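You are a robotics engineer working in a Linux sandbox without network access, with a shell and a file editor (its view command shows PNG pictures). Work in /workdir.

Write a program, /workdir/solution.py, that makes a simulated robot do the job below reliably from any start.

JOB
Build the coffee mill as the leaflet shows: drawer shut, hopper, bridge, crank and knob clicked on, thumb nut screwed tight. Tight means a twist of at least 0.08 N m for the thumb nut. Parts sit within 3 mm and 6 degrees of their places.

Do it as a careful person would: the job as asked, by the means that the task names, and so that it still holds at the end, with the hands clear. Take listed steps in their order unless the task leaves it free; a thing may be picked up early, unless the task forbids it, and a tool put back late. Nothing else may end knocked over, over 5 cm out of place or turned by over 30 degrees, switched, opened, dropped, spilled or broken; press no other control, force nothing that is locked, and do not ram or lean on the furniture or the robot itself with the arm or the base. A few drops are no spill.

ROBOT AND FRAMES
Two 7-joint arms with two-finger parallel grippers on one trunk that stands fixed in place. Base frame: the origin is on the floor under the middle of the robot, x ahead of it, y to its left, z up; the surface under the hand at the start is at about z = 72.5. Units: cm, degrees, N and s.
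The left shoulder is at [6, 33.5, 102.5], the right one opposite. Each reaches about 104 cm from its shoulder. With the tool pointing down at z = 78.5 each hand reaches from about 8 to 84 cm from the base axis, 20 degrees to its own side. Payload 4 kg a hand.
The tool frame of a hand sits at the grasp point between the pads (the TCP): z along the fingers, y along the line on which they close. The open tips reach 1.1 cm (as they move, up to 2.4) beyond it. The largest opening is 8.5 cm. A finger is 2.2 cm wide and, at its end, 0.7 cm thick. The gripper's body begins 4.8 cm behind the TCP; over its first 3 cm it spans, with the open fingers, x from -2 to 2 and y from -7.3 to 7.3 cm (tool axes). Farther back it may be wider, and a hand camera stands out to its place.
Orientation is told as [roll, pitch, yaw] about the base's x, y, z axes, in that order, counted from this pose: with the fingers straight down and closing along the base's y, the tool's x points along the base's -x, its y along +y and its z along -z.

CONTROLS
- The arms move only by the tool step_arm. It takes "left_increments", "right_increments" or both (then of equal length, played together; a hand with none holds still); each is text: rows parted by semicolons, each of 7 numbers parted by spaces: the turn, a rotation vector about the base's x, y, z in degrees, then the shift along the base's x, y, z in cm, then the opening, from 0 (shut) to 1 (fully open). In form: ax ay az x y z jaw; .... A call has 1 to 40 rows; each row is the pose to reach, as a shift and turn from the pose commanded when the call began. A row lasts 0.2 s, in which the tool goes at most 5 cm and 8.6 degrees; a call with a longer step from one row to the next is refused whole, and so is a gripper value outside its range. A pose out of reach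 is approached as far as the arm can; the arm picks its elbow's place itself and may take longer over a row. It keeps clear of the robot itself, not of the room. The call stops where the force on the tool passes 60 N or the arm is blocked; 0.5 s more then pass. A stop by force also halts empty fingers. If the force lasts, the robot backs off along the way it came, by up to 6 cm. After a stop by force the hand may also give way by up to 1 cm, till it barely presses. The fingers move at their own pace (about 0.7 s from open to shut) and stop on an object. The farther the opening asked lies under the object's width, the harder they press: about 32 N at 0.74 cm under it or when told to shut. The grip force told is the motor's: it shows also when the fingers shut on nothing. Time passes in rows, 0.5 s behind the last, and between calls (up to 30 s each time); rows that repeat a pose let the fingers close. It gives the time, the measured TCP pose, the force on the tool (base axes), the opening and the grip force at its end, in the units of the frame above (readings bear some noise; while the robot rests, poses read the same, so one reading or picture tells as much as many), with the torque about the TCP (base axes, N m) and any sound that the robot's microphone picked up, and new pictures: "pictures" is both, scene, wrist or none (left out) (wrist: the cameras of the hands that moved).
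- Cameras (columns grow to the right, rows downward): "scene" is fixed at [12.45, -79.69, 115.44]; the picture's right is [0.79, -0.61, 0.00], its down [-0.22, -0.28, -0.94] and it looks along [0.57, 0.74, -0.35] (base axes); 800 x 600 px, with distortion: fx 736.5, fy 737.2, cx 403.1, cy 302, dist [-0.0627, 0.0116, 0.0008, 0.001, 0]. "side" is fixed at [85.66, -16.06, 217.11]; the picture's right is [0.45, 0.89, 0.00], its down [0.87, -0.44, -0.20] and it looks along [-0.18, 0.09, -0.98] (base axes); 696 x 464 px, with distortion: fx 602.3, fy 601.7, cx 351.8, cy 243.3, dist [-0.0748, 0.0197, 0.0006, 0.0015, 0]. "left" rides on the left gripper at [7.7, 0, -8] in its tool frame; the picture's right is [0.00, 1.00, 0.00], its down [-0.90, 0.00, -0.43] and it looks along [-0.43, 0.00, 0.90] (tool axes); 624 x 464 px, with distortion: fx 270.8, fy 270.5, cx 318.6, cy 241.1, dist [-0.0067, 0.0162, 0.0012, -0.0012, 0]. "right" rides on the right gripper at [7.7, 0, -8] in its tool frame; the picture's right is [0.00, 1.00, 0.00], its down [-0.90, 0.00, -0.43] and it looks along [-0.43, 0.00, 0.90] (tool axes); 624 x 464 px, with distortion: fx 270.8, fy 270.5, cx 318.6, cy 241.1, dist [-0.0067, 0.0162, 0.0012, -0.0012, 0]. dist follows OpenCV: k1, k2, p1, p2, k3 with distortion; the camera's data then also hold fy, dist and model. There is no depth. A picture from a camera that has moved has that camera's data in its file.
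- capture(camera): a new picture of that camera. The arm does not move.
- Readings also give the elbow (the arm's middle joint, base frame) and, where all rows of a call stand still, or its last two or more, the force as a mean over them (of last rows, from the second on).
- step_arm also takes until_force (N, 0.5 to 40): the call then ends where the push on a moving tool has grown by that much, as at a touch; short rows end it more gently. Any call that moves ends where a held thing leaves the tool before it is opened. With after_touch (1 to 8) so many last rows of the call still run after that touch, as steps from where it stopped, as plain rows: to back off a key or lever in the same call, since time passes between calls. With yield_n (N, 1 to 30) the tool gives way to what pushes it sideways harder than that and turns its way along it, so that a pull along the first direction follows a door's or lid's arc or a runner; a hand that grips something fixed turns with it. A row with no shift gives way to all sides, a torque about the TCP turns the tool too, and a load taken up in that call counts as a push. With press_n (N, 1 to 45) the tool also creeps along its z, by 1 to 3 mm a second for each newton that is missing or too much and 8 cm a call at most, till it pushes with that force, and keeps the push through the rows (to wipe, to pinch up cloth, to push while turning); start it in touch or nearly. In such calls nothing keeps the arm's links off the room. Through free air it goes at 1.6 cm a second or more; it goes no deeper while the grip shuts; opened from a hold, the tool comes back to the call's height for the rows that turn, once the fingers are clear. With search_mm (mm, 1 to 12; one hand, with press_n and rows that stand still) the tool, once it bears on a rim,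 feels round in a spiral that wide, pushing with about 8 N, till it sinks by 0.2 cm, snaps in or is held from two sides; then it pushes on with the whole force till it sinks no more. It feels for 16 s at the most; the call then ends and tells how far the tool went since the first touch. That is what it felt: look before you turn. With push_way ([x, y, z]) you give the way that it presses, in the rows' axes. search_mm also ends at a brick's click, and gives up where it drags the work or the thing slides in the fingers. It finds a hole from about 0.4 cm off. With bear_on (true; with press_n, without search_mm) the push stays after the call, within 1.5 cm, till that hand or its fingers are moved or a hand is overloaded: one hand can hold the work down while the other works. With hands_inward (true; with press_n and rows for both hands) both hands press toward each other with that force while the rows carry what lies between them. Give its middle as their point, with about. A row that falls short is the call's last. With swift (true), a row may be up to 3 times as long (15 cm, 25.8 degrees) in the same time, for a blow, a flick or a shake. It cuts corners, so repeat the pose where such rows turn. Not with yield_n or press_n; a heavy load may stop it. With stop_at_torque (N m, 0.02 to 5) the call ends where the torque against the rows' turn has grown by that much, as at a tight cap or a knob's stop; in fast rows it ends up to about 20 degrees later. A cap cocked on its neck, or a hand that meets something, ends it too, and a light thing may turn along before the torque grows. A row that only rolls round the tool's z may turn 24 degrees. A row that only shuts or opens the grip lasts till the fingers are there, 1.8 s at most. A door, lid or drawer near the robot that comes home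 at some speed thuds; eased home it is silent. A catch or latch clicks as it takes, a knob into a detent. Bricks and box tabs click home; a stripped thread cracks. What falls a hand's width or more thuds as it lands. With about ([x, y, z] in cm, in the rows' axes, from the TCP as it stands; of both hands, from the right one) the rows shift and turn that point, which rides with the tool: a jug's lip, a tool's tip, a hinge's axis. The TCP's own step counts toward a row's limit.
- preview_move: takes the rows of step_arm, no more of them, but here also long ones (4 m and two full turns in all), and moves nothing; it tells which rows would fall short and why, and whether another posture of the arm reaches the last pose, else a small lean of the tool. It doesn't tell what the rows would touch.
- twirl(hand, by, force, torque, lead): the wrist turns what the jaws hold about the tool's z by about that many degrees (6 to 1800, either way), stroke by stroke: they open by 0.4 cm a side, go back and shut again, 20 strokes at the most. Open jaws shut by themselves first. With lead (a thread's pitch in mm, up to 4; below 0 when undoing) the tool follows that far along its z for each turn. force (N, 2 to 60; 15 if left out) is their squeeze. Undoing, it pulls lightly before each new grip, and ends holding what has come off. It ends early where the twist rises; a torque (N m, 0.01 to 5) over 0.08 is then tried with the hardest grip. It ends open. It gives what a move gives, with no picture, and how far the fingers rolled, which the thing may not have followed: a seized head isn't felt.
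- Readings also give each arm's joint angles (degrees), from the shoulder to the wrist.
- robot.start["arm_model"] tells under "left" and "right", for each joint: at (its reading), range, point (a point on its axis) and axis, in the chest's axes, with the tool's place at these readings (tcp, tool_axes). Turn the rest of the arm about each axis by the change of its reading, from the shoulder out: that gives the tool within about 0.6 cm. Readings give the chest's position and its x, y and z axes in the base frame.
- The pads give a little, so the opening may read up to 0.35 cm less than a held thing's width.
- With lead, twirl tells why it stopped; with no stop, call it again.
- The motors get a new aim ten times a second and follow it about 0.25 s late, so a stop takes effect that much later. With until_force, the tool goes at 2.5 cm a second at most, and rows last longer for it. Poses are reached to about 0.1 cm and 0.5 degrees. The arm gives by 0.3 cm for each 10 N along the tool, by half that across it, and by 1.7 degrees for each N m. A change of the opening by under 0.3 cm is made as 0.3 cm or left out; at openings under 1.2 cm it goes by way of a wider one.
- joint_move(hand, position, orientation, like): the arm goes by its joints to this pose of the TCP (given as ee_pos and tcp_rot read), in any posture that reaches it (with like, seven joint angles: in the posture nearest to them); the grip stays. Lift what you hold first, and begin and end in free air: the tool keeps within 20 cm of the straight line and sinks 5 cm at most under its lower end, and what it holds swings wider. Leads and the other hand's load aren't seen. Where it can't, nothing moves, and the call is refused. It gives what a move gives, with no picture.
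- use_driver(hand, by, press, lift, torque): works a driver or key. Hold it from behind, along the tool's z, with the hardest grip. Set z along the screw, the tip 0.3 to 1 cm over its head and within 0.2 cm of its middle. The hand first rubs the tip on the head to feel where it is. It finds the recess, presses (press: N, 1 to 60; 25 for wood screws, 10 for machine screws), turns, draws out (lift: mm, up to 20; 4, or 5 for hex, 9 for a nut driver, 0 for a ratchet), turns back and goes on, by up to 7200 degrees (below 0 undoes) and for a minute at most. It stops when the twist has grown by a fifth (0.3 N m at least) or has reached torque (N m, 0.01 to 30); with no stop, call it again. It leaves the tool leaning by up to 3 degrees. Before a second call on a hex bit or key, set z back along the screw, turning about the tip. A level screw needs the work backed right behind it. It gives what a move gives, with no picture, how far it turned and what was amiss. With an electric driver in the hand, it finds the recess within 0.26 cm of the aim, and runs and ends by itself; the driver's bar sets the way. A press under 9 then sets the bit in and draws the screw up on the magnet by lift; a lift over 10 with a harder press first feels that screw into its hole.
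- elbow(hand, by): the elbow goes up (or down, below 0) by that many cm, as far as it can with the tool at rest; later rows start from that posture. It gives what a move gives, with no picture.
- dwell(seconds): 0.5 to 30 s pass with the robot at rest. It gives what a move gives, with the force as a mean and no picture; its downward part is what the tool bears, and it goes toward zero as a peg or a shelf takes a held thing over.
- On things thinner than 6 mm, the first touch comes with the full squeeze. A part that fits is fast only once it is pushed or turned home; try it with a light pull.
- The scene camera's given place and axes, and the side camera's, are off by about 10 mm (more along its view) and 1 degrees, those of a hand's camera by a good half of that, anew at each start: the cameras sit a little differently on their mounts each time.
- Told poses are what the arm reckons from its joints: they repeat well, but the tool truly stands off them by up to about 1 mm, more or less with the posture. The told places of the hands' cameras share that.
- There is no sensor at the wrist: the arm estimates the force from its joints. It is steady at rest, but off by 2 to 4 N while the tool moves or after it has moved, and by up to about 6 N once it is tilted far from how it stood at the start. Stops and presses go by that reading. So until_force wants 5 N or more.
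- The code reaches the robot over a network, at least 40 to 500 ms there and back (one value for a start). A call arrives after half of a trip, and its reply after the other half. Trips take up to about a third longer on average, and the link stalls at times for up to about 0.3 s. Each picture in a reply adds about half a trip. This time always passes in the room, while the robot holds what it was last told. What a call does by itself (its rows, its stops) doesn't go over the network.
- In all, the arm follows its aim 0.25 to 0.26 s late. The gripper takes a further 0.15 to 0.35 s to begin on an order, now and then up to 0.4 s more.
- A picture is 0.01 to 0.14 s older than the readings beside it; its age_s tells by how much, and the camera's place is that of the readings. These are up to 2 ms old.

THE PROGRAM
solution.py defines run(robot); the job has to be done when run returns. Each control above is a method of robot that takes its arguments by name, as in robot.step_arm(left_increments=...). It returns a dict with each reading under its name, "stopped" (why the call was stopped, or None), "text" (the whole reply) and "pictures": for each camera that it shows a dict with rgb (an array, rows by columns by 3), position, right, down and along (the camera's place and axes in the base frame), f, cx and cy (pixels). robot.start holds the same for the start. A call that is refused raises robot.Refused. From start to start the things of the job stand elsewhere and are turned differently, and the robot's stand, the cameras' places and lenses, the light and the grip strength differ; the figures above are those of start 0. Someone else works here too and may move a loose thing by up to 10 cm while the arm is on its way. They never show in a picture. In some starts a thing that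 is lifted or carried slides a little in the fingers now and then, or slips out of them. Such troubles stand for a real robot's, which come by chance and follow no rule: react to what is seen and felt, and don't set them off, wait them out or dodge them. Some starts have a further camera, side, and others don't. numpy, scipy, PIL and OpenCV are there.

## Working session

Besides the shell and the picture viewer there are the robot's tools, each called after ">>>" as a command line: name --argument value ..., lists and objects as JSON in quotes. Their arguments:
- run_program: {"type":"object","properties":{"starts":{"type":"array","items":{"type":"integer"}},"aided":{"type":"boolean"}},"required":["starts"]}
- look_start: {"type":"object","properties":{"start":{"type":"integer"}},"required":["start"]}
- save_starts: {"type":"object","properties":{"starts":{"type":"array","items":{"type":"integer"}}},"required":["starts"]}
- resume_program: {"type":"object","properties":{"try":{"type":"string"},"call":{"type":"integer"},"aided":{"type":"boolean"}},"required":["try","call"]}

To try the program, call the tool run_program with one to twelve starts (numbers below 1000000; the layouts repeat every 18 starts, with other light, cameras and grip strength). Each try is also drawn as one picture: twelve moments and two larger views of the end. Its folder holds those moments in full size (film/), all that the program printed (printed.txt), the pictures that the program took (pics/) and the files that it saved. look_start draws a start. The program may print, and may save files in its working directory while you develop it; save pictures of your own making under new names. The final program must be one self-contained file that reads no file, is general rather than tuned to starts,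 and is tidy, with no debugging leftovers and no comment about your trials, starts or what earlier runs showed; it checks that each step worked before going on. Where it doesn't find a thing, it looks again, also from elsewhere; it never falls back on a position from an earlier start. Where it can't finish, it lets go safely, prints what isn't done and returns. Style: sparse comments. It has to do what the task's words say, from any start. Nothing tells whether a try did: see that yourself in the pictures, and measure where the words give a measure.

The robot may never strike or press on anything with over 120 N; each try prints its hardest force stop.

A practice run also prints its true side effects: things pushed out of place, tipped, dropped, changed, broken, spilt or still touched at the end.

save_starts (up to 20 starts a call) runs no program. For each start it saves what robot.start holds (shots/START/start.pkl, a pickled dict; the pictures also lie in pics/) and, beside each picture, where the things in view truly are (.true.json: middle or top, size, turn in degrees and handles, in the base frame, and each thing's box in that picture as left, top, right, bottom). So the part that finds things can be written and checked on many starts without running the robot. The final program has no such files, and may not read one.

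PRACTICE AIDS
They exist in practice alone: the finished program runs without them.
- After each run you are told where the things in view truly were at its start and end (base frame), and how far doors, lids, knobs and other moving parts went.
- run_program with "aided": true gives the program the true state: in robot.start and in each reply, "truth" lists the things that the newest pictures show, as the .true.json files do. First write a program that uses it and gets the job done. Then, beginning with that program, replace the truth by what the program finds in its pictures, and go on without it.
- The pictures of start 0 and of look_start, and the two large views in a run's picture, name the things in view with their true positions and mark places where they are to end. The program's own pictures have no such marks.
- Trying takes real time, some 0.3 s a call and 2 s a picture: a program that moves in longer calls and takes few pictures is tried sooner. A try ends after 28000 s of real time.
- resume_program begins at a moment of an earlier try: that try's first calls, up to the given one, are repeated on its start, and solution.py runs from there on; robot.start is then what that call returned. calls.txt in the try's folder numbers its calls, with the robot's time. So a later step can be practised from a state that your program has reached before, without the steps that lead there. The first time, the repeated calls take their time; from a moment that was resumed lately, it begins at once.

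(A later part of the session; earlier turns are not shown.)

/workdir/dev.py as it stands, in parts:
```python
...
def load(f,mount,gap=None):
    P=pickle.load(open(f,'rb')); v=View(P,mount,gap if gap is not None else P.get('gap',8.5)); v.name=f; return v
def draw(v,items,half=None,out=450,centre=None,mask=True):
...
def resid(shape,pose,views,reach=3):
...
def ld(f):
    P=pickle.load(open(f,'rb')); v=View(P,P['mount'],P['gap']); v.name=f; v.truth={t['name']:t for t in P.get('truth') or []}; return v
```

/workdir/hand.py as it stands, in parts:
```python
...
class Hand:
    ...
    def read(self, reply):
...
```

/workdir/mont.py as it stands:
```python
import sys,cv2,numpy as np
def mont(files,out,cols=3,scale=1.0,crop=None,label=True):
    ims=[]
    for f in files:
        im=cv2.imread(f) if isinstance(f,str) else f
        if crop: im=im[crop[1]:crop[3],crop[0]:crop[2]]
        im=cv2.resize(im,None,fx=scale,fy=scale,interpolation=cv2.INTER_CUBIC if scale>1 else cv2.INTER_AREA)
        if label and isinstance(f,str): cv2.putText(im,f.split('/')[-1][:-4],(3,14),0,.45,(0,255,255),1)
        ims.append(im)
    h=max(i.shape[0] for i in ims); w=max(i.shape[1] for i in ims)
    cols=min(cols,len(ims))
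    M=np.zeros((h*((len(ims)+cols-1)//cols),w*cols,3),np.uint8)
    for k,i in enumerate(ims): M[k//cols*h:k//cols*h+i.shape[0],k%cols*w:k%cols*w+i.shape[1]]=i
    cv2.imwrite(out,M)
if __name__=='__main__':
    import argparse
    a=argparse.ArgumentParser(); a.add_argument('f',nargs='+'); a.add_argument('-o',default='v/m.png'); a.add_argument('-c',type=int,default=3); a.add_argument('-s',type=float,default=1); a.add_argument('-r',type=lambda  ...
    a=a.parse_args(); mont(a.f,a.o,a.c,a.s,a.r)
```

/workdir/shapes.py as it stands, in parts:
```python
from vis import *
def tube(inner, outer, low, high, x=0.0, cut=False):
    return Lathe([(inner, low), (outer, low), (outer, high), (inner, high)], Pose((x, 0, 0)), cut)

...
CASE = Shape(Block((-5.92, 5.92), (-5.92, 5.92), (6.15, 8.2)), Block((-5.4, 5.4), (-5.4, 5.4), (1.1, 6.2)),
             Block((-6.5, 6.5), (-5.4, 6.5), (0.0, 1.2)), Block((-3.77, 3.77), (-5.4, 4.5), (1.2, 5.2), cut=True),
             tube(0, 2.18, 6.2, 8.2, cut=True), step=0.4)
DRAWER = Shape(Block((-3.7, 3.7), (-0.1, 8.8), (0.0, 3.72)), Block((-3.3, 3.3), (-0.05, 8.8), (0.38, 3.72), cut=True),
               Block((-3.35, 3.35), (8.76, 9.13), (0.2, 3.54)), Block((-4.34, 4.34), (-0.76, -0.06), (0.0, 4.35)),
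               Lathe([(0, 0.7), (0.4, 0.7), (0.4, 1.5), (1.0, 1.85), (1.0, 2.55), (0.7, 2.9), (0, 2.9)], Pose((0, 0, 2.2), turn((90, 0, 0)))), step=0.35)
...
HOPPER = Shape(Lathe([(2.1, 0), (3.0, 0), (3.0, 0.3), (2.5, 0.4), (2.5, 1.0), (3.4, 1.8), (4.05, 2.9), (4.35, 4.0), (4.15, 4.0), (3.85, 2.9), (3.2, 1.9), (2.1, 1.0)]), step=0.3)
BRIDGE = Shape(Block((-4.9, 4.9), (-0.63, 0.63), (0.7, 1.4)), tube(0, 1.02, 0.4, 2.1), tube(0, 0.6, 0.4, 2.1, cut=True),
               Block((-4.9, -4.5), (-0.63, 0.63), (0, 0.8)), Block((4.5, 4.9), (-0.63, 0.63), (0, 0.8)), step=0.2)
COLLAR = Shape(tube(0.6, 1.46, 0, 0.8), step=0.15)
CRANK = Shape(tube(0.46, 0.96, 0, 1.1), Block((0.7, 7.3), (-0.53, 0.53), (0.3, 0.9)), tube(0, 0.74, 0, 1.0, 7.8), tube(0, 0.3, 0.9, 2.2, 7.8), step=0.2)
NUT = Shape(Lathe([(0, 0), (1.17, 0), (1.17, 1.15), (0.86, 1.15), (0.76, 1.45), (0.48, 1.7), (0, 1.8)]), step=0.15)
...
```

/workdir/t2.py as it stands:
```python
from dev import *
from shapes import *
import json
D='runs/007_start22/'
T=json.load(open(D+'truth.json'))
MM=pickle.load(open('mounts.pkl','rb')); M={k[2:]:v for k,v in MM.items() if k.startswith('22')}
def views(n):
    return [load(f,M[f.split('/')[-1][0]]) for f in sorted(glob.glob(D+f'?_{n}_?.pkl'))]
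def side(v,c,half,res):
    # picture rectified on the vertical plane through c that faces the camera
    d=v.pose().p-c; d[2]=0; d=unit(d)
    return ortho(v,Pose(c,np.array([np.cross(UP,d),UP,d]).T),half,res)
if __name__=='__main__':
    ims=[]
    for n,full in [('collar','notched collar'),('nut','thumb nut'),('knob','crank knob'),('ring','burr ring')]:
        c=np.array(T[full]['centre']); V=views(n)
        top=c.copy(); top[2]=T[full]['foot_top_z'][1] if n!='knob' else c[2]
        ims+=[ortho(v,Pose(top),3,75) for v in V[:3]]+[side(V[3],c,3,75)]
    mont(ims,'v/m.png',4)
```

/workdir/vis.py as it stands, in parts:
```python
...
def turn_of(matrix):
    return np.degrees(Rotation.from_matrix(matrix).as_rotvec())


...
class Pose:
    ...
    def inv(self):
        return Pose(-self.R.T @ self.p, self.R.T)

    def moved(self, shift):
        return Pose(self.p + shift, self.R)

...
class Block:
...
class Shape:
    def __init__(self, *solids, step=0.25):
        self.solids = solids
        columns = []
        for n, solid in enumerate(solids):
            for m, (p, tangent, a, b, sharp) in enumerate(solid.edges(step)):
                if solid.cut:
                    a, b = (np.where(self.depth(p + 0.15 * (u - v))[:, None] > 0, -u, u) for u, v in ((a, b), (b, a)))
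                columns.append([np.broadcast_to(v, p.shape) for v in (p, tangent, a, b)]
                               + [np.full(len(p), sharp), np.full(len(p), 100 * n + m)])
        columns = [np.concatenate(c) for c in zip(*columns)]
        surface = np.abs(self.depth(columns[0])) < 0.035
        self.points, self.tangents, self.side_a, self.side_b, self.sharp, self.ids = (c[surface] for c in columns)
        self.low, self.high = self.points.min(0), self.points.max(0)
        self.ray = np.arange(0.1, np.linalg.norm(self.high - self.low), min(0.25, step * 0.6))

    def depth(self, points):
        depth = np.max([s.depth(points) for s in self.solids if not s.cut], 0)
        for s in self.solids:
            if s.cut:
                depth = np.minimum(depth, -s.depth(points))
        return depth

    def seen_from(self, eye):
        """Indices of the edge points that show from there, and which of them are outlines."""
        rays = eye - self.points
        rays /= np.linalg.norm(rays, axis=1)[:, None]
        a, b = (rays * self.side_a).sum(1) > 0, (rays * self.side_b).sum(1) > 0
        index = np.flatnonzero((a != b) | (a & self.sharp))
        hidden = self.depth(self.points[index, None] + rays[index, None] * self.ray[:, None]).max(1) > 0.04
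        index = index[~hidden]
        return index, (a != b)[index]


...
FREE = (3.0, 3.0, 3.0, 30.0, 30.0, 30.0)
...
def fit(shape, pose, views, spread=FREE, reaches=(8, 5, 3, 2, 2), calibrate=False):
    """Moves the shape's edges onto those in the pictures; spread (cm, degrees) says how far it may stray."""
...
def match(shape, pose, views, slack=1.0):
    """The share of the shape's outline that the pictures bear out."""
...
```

>>> resume_program --try "009_start27" --call 67 --aided true

```text
start 27: the program ran to its end; ended at 145 s after 39 calls; force stops 0; side effects: none; picture: runs/012_start27/film.png
truly, at the start (base frame, cm): coffee mill case middle [56.7, -8.1, 76.6], turned 13.0 degrees; grounds drawer middle [51.9, 14.8, 75.5], turned -122.0 degrees; burr ring middle [60.3, 29.0, 74.5], turned 34.0 degrees; burr spindle middle [69.7, 8.6, 79.1], turned -103.0 degrees; notched collar middle [61.8, -36.2, 73.7], turned -138.0 degrees; bean hopper middle [70.5, -27.6, 75.3], turned -172.0 degrees; bearing bridge middle [73.7, 18.4, 74.3], turned -146.0 degrees; mill crank middle [70.3, -39.7, 74.4], turned -167.0 degrees; thumb nut middle [41.4, -28.3, 73.4], turned -29.0 degrees; crank knob middle [49.2, -29.3, 74.5], turned -46.0 degrees; cream prep board middle [61.2, 16.2, 73.4], turned -103.0 degrees; green prep board middle [59.7, -31.5, 72.9], turned -77.0 degrees; coffee mill leaflet middle [90.9, 0.0, 85.8], turned -93.0 degrees
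truly, at the end (base frame, cm): coffee mill case middle [66.5, -4.6, 76.6], turned -88.0 degrees; grounds drawer middle [54.1, -4.9, 75.2], turned -84.0 degrees; burr ring middle [60.3, 29.0, 74.5], turned 34.0 degrees; burr spindle middle [69.7, 8.6, 79.1], turned -103.0 degrees; notched collar middle [61.8, -36.2, 73.7], turned -138.0 degrees; bean hopper middle [70.5, -27.6, 75.3], turned -172.0 degrees; bearing bridge middle [73.7, 18.4, 74.3], turned -146.0 degrees; mill crank middle [70.3, -39.7, 74.4], turned -167.0 degrees; thumb nut middle [41.4, -28.3, 73.4], turned -29.0 degrees; crank knob middle [49.2, -29.3, 74.5], turned -46.0 degrees; green prep board middle [59.7, -31.5, 72.9], turned -77.0 degrees; cream prep board middle [61.2, 16.2, 73.4], turned -103.0 degrees; coffee mill leaflet middle [90.9, 0.0, 85.8], turned -93.0 degrees
ow's line, as far along as the tool got
in -11.5: t=123.8 at=[46.77 -3.95 76.5 ] aim=[46.77 -3.95 76.5 ] gap=7.39 grip=34.1 F=[-0.3  0.9 -1. ] T=[-0.19, 0.05, 0.21] stopped in row 4 (left hand): the force on the tool changed by as much as was asked; the commanded pose now lies on the row's line, as far along as the tool got
in -10.0: t=125.1 at=[47.26 -3.9  76.62] aim=[47.26 -3.9  76.62] gap=7.39 grip=34.8 F=[-1.6  0.2 -0.7] T=[-0.11, -0.28, 0.09] stopped in row 4 (left hand): the force on the tool changed by as much as was asked; the commanded pose now lies on the row's line, as far along as the tool got
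  truth case [61.3, -4.2, 76.6] yaw -90.0 tilt 0 [72.5, 80.7]
  truth drawer [48.8, -4.0, 75.9] yaw -90.0 tilt 1 [73.5, 78.2]
up: t=128.1 at=[47.27 -3.89 81.54] aim=[47.26 -3.9  81.62] gap=8.48 grip=0.0 F=[-0.9  0.7 -1. ] T=[-0.11, -0.03, 0.1] 
push -8: t=135.0 at=[45.73 -4.01 77.16] aim=[46.04 -3.93 77.1 ] gap=0.0 grip=25.2 F=[-6.4  0.8  3.5] T=[-0.14, -0.17, 0.09] 
  truth case [63.4, -4.5, 76.6] yaw -88.0 tilt 0 [72.5, 80.7]
  truth drawer [51.4, -4.7, 76.0] yaw -84.0 tilt 22 [71.7, 80.3]
push -6.5: t=136.4 at=[47.18 -3.96 77.07] aim=[47.54 -3.94 77.1 ] gap=0.0 grip=24.6 F=[-7.  -0.3  2.6] T=[0.0, -0.19, 0.11] 
  truth case [64.9, -4.5, 76.6] yaw -88.0 tilt 0 [72.5, 80.7]
  truth drawer [52.8, -4.8, 76.0] yaw -84.0 tilt 22 [71.7, 80.4]
push -5.9: t=137.6 at=[47.91 -3.96 77.03] aim=[48.14 -3.94 77.1 ] gap=0.0 grip=24.4 F=[-5.4  0.7  1.3] T=[-0.29, -0.11, 0.17] 
  truth case [65.6, -4.5, 76.6] yaw -88.0 tilt 0 [72.5, 80.7]
  truth drawer [53.6, -4.8, 76.0] yaw -84.0 tilt 22 [71.7, 80.3]
push -5.6: t=138.7 at=[48.15 -3.99 77.02] aim=[48.44 -3.94 77.1 ] gap=0.0 grip=24.9 F=[-5.7  1.   2.1] T=[-0.22, -0.06, 0.22] 
  truth case [65.9, -4.5, 76.6] yaw -88.0 tilt 0 [72.5, 80.7]
  truth drawer [53.8, -4.8, 76.0] yaw -84.0 tilt 22 [71.7, 80.3]
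push -5.3: t=139.7 at=[48.51 -3.9  77.  ] aim=[48.74 -3.94 77.1 ] gap=0.0 grip=27.4 F=[-4.9  0.4  2.4] T=[-0.06, -0.04, 0.22] 
  truth case [66.2, -4.6, 76.6] yaw -88.0 tilt 0 [72.5, 80.7]
  truth drawer [54.2, -4.8, 76.0] yaw -84.0 tilt 22 [71.7, 80.3]
push -5.0: t=140.7 at=[48.82 -3.99 76.98] aim=[49.04 -3.94 77.1 ] gap=0.0 grip=25.2 F=[-6.   1.1  1.3] T=[-0.25, -0.12, 0.01] 
  truth case [66.5, -4.6, 76.6] yaw -88.0 tilt 0 [72.5, 80.7]
  truth drawer [54.5, -4.9, 76.0] yaw -84.0 tilt 22 [71.7, 80.3]
clear: t=142.9 at=[46.94 -3.9  86.48] aim=[47.04 -3.94 86.5 ] gap=0.0 grip=28.1 F=[-0.3  0.8 -0.2] T=[-0.04, 0.04, 0.02]
```

```bash
cd /workdir; cut -c1-170 runs/012_start27/printed.txt | head -7; cat > t7.py <<'E'
from dev import *
from shapes import *
import pickle
S=pickle.load(open('state.pkl','rb')); case=S['case']; case.p[2]=72.5
d='runs/012_start27/'
ims=[]
for n,y in (('w-15',-15),('w-13',-13)):
    w=ld(d+n+'.pkl'); q=case@Pose((0,y,1.33)); q2=fit(DRAWER,q,[w],(.3,.3,.3,1,1,1)); c2=fit(CASE,case.moved((0 if y==-15 else 1.2,0,0)),[w],(.5,.3,.1,.1,.1,1)); print(q.p,q2.p,q2.tilt,c2.p,(c2.inv()@q2).p)
    ims+=[draw(w,[(DRAWER,q2),(CASE,c2)],out=900,half=70,centre=c2@(4,-6,3))]
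mont(ims,'v/m.png',2)
E
python3 t7.py
```

```text
inhand [-0.02  1.65  2.68] [ 1.91  0.01 -0.18] 0.5401045283661129
front: t=113.2 at=[42.13 -3.92 76.47] aim=[42.18 -3.91 76.51] gap=7.39 grip=34.2 F=[-1.6  0.7 -1.7] T=[0.08, -0.19, 0.16] 
in -15: t=119.6 at=[44.68 -3.9  76.52] aim=[44.68 -3.91 76.51] gap=7.39 grip=34.8 F=[-3.9  1.1 -0.5] T=[-0.14, -0.13, 0.07] 
in -14: t=120.8 at=[45.48 -3.95 76.52] aim=[45.68 -3.91 76.51] gap=7.39 grip=34.5 F=[-4.7 -1.4  0.8] T=[0.12, -0.06, 0.06] 
in -13: t=122.2 at=[46.29 -3.99 76.54] aim=[46.29 -3.99 76.54] gap=7.39 grip=34.1 F=[-1.4  0.5 -1. ] T=[-0.07, -0.13, 0.18] stopped in row 2 (left hand): the force on the
in -11.5: t=123.8 at=[46.77 -3.95 76.5 ] aim=[46.77 -3.95 76.5 ] gap=7.39 grip=34.1 F=[-0.3  0.9 -1. ] T=[-0.19, 0.05, 0.21] stopped in row 4 (left hand): the force on th
in -10.0: t=125.1 at=[47.26 -3.9  76.62] aim=[47.26 -3.9  76.62] gap=7.39 grip=34.8 F=[-1.6  0.2 -0.7] T=[-0.11, -0.28, 0.09] stopped in row 4 (left hand): the force on t
[43.038 -3.927 73.831] [43.246 -3.76  73.51 ] 1.3061316846322804 [58.174 -4.167 72.476] [ -0.213 -14.931   1.057]
[45.038 -3.931 73.831] [45.108 -4.01  73.658] 0.8308425980641716 [59.558 -4.209 72.477] [ -0.006 -14.451   1.186]
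```

View /workdir/v/m.png

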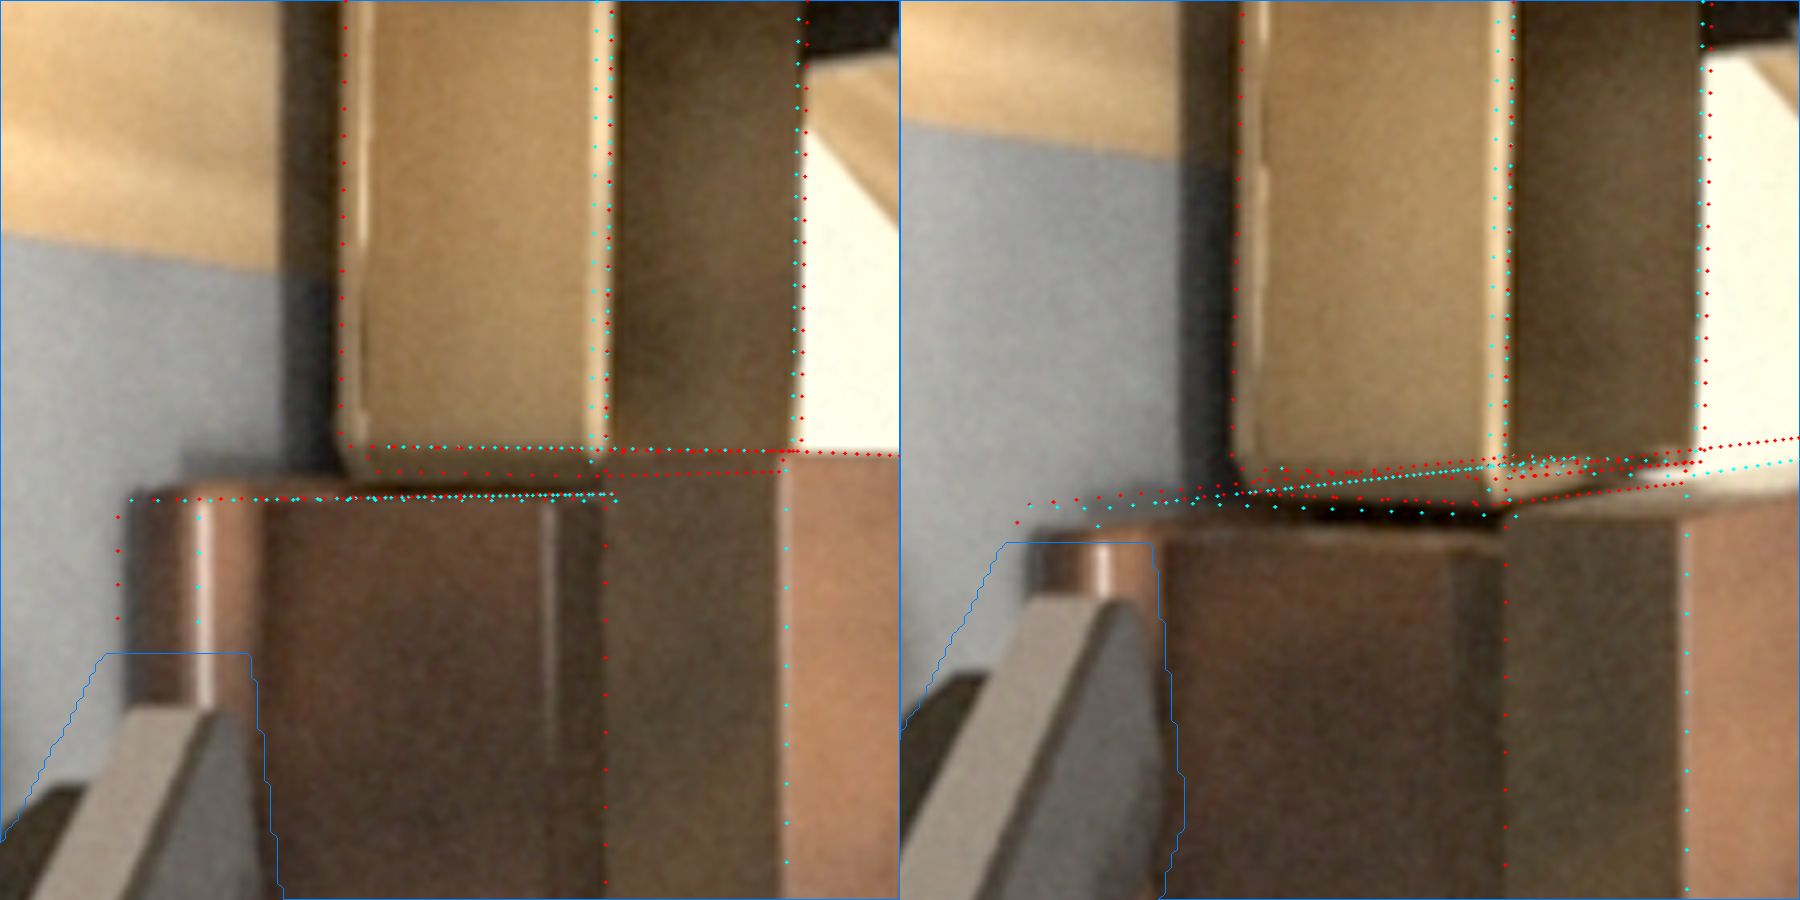

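```bash
cd /workdir; cat > t7.py <<'E'
from dev import *
from shapes import *
import pickle
S=pickle.load(open('state.pkl','rb'))
ims=[]
for f in ('runs/009_start27/hold0.pkl','runs/012_start27/hold.pkl','runs/012_start27/front.pkl'):
    v=load(f,S['ml'])
    for sp in ((.1,.1,.1,1,1,1),(.1,.1,.1,.01,.01,1)):
        p=fit(DRAWER,v.tool@S['inh'].inv(),[v],sp); inh=p.inv()@v.tool; print(f,inh.p,turn_of(inh.R@S['inh'].R.T),match(DRAWER,p,[v]),p.p[2],p.tilt)
        if 'hold.' in f: ims.append(draw(v,[(DRAWER,p)],out=900)); resid(DRAWER,p,[v],5)
mont(ims,'v/m.png',2)
E
python3 t7.py
```

```text
runs/009_start27/hold0.pkl [-0.013  1.611  2.818] [ 0.112  0.437 -0.313] 0.5281656456967224 73.21711907154074 0.31963976048855025
runs/009_start27/hold0.pkl [-0.028  1.609  2.819] [ 0.002  0.001 -0.285] 0.49493740046142437 73.21278225915516 0.18708425533044445
runs/012_start27/hold.pkl [-0.021  1.647  2.683] [ 1.909  0.015 -0.177] 0.5401045283661129 83.37296680759344 1.9741407888052505
3 21 clear 0.88 pt [-3.52  8.8   3.72] move [ 0.     0.001 -0.   ] rms 0.17
6 15 clear 0.79 pt [-3.7   0.08  3.72] move [ 0.001  0.    -0.001] rms 0.46
7 13 clear 0.95 pt [3.7  4.35 3.72] move [-0.01  -0.    -0.005] rms 0.44
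9 11 clear 0.76 pt [-3.7   8.8   0.17] move [ 0.    -0.003  0.   ] rms 0.16
11 11 clear 0.73 pt [3.7  8.8  0.17] move [-0.    -0.002 -0.   ] rms 0.11
100 19 clear 0.10 pt [-3.13 -0.05  0.38] move [ 0.     0.001 -0.001] rms 0.46
101 19 clear 0.05 pt [-3.13 -0.05  3.72] move [ 0.     0.001 -0.002] rms 0.31
102 19 clear 0.98 pt [-3.13  8.8   0.38] move [ 0.     0.001 -0.   ] rms 0.14
103 19 clear 0.97 pt [-3.13  8.8   3.72] move [ 0.     0.001 -0.   ] rms 0.15
104 25 clear 0.23 pt [-3.3   0.13  0.38] move [-0.009  0.     0.004] rms 0.37
105 25 clear 0.89 pt [3.3  0.13 0.38] move [0.004 0.    0.001] rms 0.36
106 16 clear 0.75 pt [-3.3   0.13  3.72] move [-0.031  0.     0.022] rms 0.45
107 14 clear 0.92 pt [3.3  0.13 3.72] move [0.009 0.    0.004] rms 0.41
108 10 clear 0.67 pt [-3.3  -0.05  0.55] move [-0.067  0.03   0.   ] rms 0.21
109 10 clear 0.94 pt [-3.3   8.8   0.55] move [ 0.    -0.004  0.   ] rms 0.16
110 10 clear 0.68 pt [ 3.3  -0.05  0.55] move [0.025 0.007 0.   ] rms 0.28
111 10 clear 0.94 pt [3.3  8.8  0.55] move [ 0.    -0.002  0.   ] rms 0.10
203 19 clear 0.97 pt [-3.17  9.13  3.54] move [0.    0.016 0.001] rms 0.24
303 21 clear 0.62 pt [-3.47 -0.06  4.35] move [ 0.     0.036 -0.066] rms 0.25
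runs/012_start27/hold.pkl [-0.025  1.613  2.822] [ 0.001  0.001 -0.25 ] 0.43896383165010655 83.17779856198909 0.15593604190956817
3 21 clear 0.84 pt [-3.52  8.8   3.72] move [ 0.     0.001 -0.   ] rms 0.19
6 15 clear 0.80 pt [-3.7   0.08  3.72] move [ 0.002  0.    -0.002] rms 0.16
7 13 clear 0.94 pt [3.7  4.35 3.72] move [-0.017 -0.    -0.01 ] rms 0.15
100 19 clear 0.21 pt [-3.13 -0.05  0.38] move [ 0.     0.012 -0.012] rms 0.61
101 19 clear 0.05 pt [-3.13 -0.05  3.72] move [ 0.    -0.003  0.005] rms 0.71
103 19 clear 0.97 pt [-3.13  8.8   3.72] move [ 0.     0.001 -0.   ] rms 0.19
104 25 clear 0.23 pt [-3.3   0.13  0.38] move [-0.038  0.     0.017] rms 0.25
105 25 clear 0.86 pt [3.3  0.13 0.38] move [0.014 0.    0.004] rms 0.08
106 15 clear 0.77 pt [-3.3   0.13  3.72] move [-0.004  0.     0.003] rms 0.33
107 14 clear 0.98 pt [3.3  0.13 3.72] move [-0.002 -0.    -0.001] rms 0.13
108 10 clear 0.74 pt [-3.3  -0.05  0.55] move [-0.055  0.024  0.   ] rms 0.11
110 10 clear 0.73 pt [ 3.3  -0.05  0.55] move [0.004 0.001 0.   ] rms 0.12
203 19 clear 0.97 pt [-3.17  9.13  3.54] move [0.    0.002 0.   ] rms 0.32
301 17 clear 0.86 pt [-2.08 -0.76  4.35] move [ 0.    -0.014  0.03 ] rms 0.22
303 21 clear 0.65 pt [-3.47 -0.06  4.35] move [ 0.    -0.006  0.012] rms 0.27
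runs/012_start27/front.pkl [-0.058  1.548  2.582] [ 1.026  0.254 -0.296] 0.3878499828212558 73.86292299734315 1.2026070148639707
runs/012_start27/front.pkl [-0.043  1.565  2.598] [ 0.001 -0.015 -0.376] 0.22189725023113557 73.81979387601335 2.234582863682481
```

View /workdir/v/m.png

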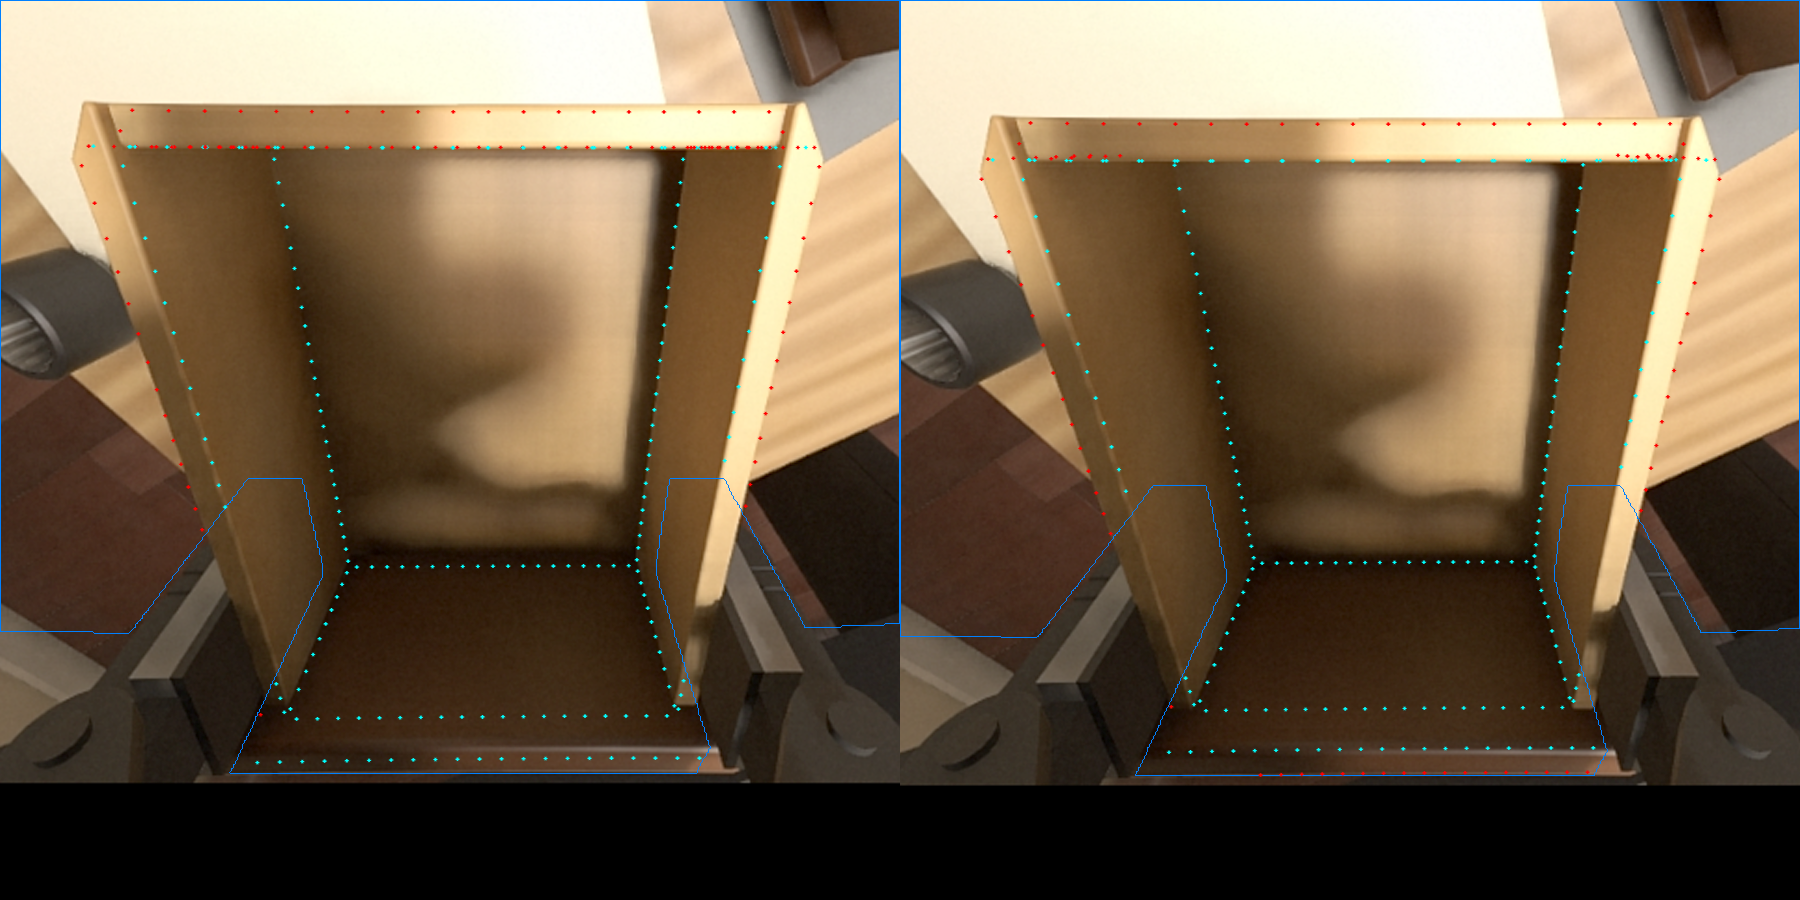

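```bash
cd /workdir; python3 - <<'E'
s=open('vis.py').read()
s=s.replace('''        index = np.flatnonzero((a != b) | (a & self.sharp))
        hidden = self.depth(self.points[index, None] + rays[index, None] * self.ray[:, None]).max(1) > 0.04
        index = index[~hidden]
''','''        index = np.flatnonzero(((a != b) | (a & self.sharp)) & (np.abs((rays * self.tangents).sum(1)) < 0.96))
        depth = self.depth(self.points[index, None] + rays[index, None] * self.ray[:, None])
        index = index[(depth < 0.05 - 0.04 * np.minimum(self.ray, 4)).all(1)]
''')
open('vis.py','w').write(s)
s=open('shapes.py').read()
s=s.replace("Block((-3.35, 3.35), (8.76, 9.13), (0.2, 3.54))","Block((-3.35, 3.35), (8.78, 9.2), (0.2, 3.54))").replace("Block((-3.7, 3.7), (-0.1, 8.8), (0.0, 3.72)), Block((-3.3, 3.3), (-0.05, 8.8), (0.38, 3.72), cut=True)","Block((-3.7, 3.7), (-0.1, 8.8), (0.0, 3.72)), Block((-3.3, 3.3), (-0.05, 8.8), (0.38, 3.72), cut=True)")
open('shapes.py','w').write(s)
E
python3 t7.py | grep runs
```

```text
runs/009_start27/hold0.pkl [-0.009  1.616  2.82 ] [ 0.15   0.241 -0.222] 0.6364971490138258 73.21581184994966 0.2297915244619433
runs/009_start27/hold0.pkl [-0.017  1.614  2.825] [ 0.002  0.001 -0.198] 0.6099811416214518 73.20686265875926 0.18744946430511844
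runs/012_start27/hold.pkl [-0.015  1.621  2.804] [ 0.406  0.044 -0.268] 0.6157976671024983 83.2079823995803 0.4775349364881225
runs/012_start27/hold.pkl [-0.012  1.613  2.835] [ 0.001  0.    -0.195] 0.5501722207559188 83.16479291031226 0.15607318051316676
runs/012_start27/front.pkl [-0.029  1.603  2.61 ] [0.683 0.107 0.112] 0.2957778550444484 73.82452428387768 1.5453518697540591
runs/012_start27/front.pkl [-0.048  1.591  2.601] [ 0.    -0.003 -0.085] 0.27865844977356974 73.81562060141655 2.2345387705137525
```

View /workdir/v/m.png

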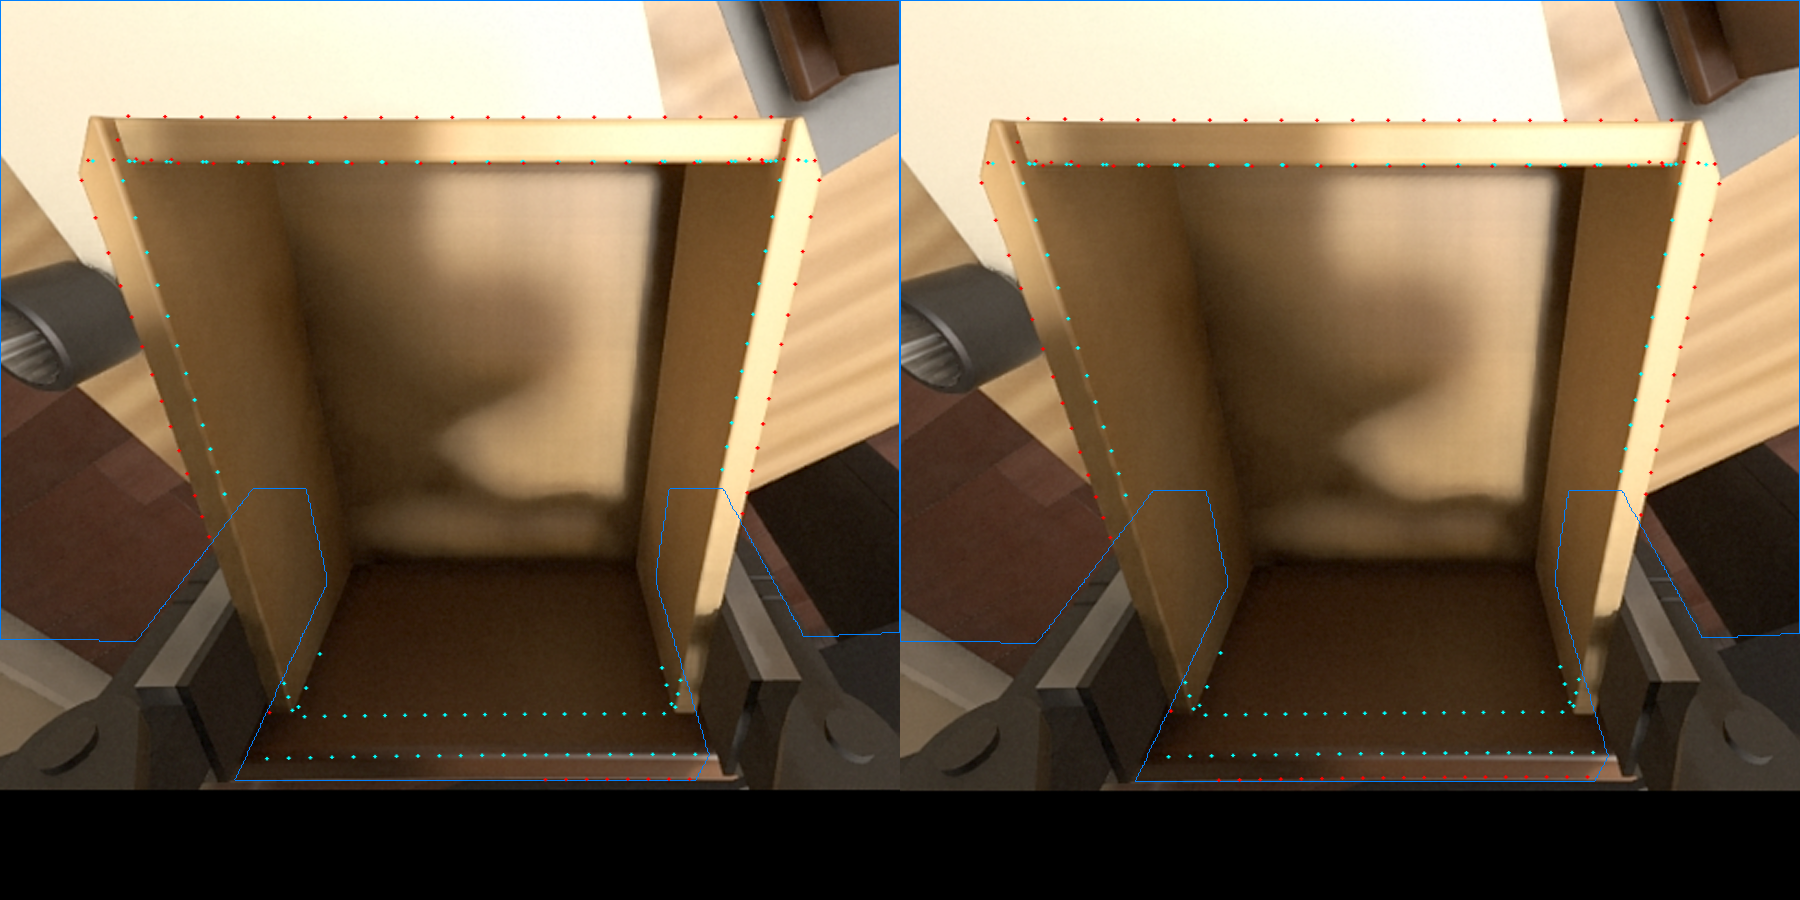

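```bash
cd /workdir; python3 - <<'E'
s=open('vis.py').read()
s=s.replace('''        depth = np.max([s.depth(points) for s in self.solids if not s.cut], 0)
        for s in self.solids:
            if s.cut:
                depth = np.minimum(depth, -s.depth(points))
        return depth
''','''        depth = self.solids[0].depth(points)
        for s in self.solids[1:]:
            if s.cut:
                depth = np.minimum(depth, -np.maximum(s.depth(points), s.depth(points - s.cut)))
            else:
                depth = np.maximum(depth, s.depth(points))
        return depth
''')
s=s.replace('''                if solid.cut:
                    a, b = (np.where(self.depth(p + 0.15 * (u - v))[:, None] > 0, -u, u) for u, v in ((a, b), (b, a)))
''','''                if solid.cut:
                    a, b = (np.where((u @ solid.cut > 0.1)[..., None], u, -u) for u in (a, b))
''')
s=s.replace("surface = np.abs(self.depth(columns[0])) < 0.035","surface = np.abs(self.depth(columns[0])) < 0.035")
s=s.replace("cut=False","cut=None")
s+='''

def best_fit(shape, starts, views, spread=FREE, keep=3):
    """The best of the fits from several starting poses, and its match."""
    rough = [fit(shape, start, views, spread, (6, 4, 3)) for start in starts]
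    rough.sort(key=lambda pose: -match(shape, pose, views, 1.5))
    fine = [fit(shape, pose, views, spread, (3, 2, 2, 1.5)) for pose in rough[:keep]]
    return max(((pose, match(shape, pose, views)) for pose in fine), key=lambda found: found[1])
'''
open('vis.py','w').write(s)
s=open('shapes.py').read()
s=s.replace("cut=False","cut=None").replace("(1.2, 5.2), cut=True)","(1.2, 5.2), cut=(0, -1, 0))").replace("6.2, 8.2, cut=True)","6.2, 8.2, cut=(0, 0, 1))").replace("(0.38, 3.72), cut=True)","(0.38, 3.72), cut=(0, 0.6, 0.6))")
i=s.index('BRIDGE ='); j=s.index('COLLAR =')
s=s[:i]+'''BRIDGE = Shape(tube(0.6, 1.03, 0.4, 2.08), Block((-4.85, -0.8), (-0.63, 0.63), (0.72, 1.3)), Block((0.8, 4.85), (-0.63, 0.63), (0.72, 1.3)),
               Block((-4.85, -4.45), (-0.63, 0.63), (0, 0.8)), Block((4.45, 4.85), (-0.63, 0.63), (0, 0.8)), step=0.2)
'''+s[j:]
s=s.replace("Block((0.7, 7.3), (-0.53, 0.53), (0.3, 0.9))","Block((0.7, 7.3), (-0.55, 0.55), (0.3, 0.8))")
open('shapes.py','w').write(s)
E
cat > t7.py <<'E'
from dev import *
from shapes import *
import pickle,time
S=pickle.load(open('state.pkl','rb'))
ims=[]
for f in ('runs/009_start27/hold0.pkl','runs/012_start27/hold.pkl','runs/012_start27/front.pkl'):
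    v=load(f,S['ml']); t=time.time()
    p0=v.tool@S['inh'].inv()
    p,s=best_fit(DRAWER,[p0.moved((0,0,z)) for z in (-.2,0,.2)],[v],(.2,.2,.2,2,2,2)); inh=p.inv()@v.tool; print(f,inh.p,turn_of(inh.R@S['inh'].R.T),s,p.p[2],p.tilt,time.time()-t)
    ims.append(draw(v,[(DRAWER,p)],out=620))
from t2 import *
ims+=[draw(v,[(CASE,M['rcase'])],out=620) for v in views('case')[-3:]]
mont(ims,'v/m.png',3)
E
python3 t7.py
```

```text
runs/009_start27/hold0.pkl [-0.013  1.625  2.823] [ 0.068  0.466 -0.334] 0.5549525974638834 73.21007948341996 0.32270612470454607 0.26088881492614746
runs/012_start27/hold.pkl [-0.002  1.626  2.824] [ 0.083  0.777 -0.35 ] 0.5230484484978858 83.17841822746728 0.6498075789325045 0.2540454864501953
runs/012_start27/front.pkl [0.113 1.599 2.932] [ 0.721  1.174 -0.251] 0.3550045467276732 73.50248646180788 1.7987419039072086 0.2550065517425537
```

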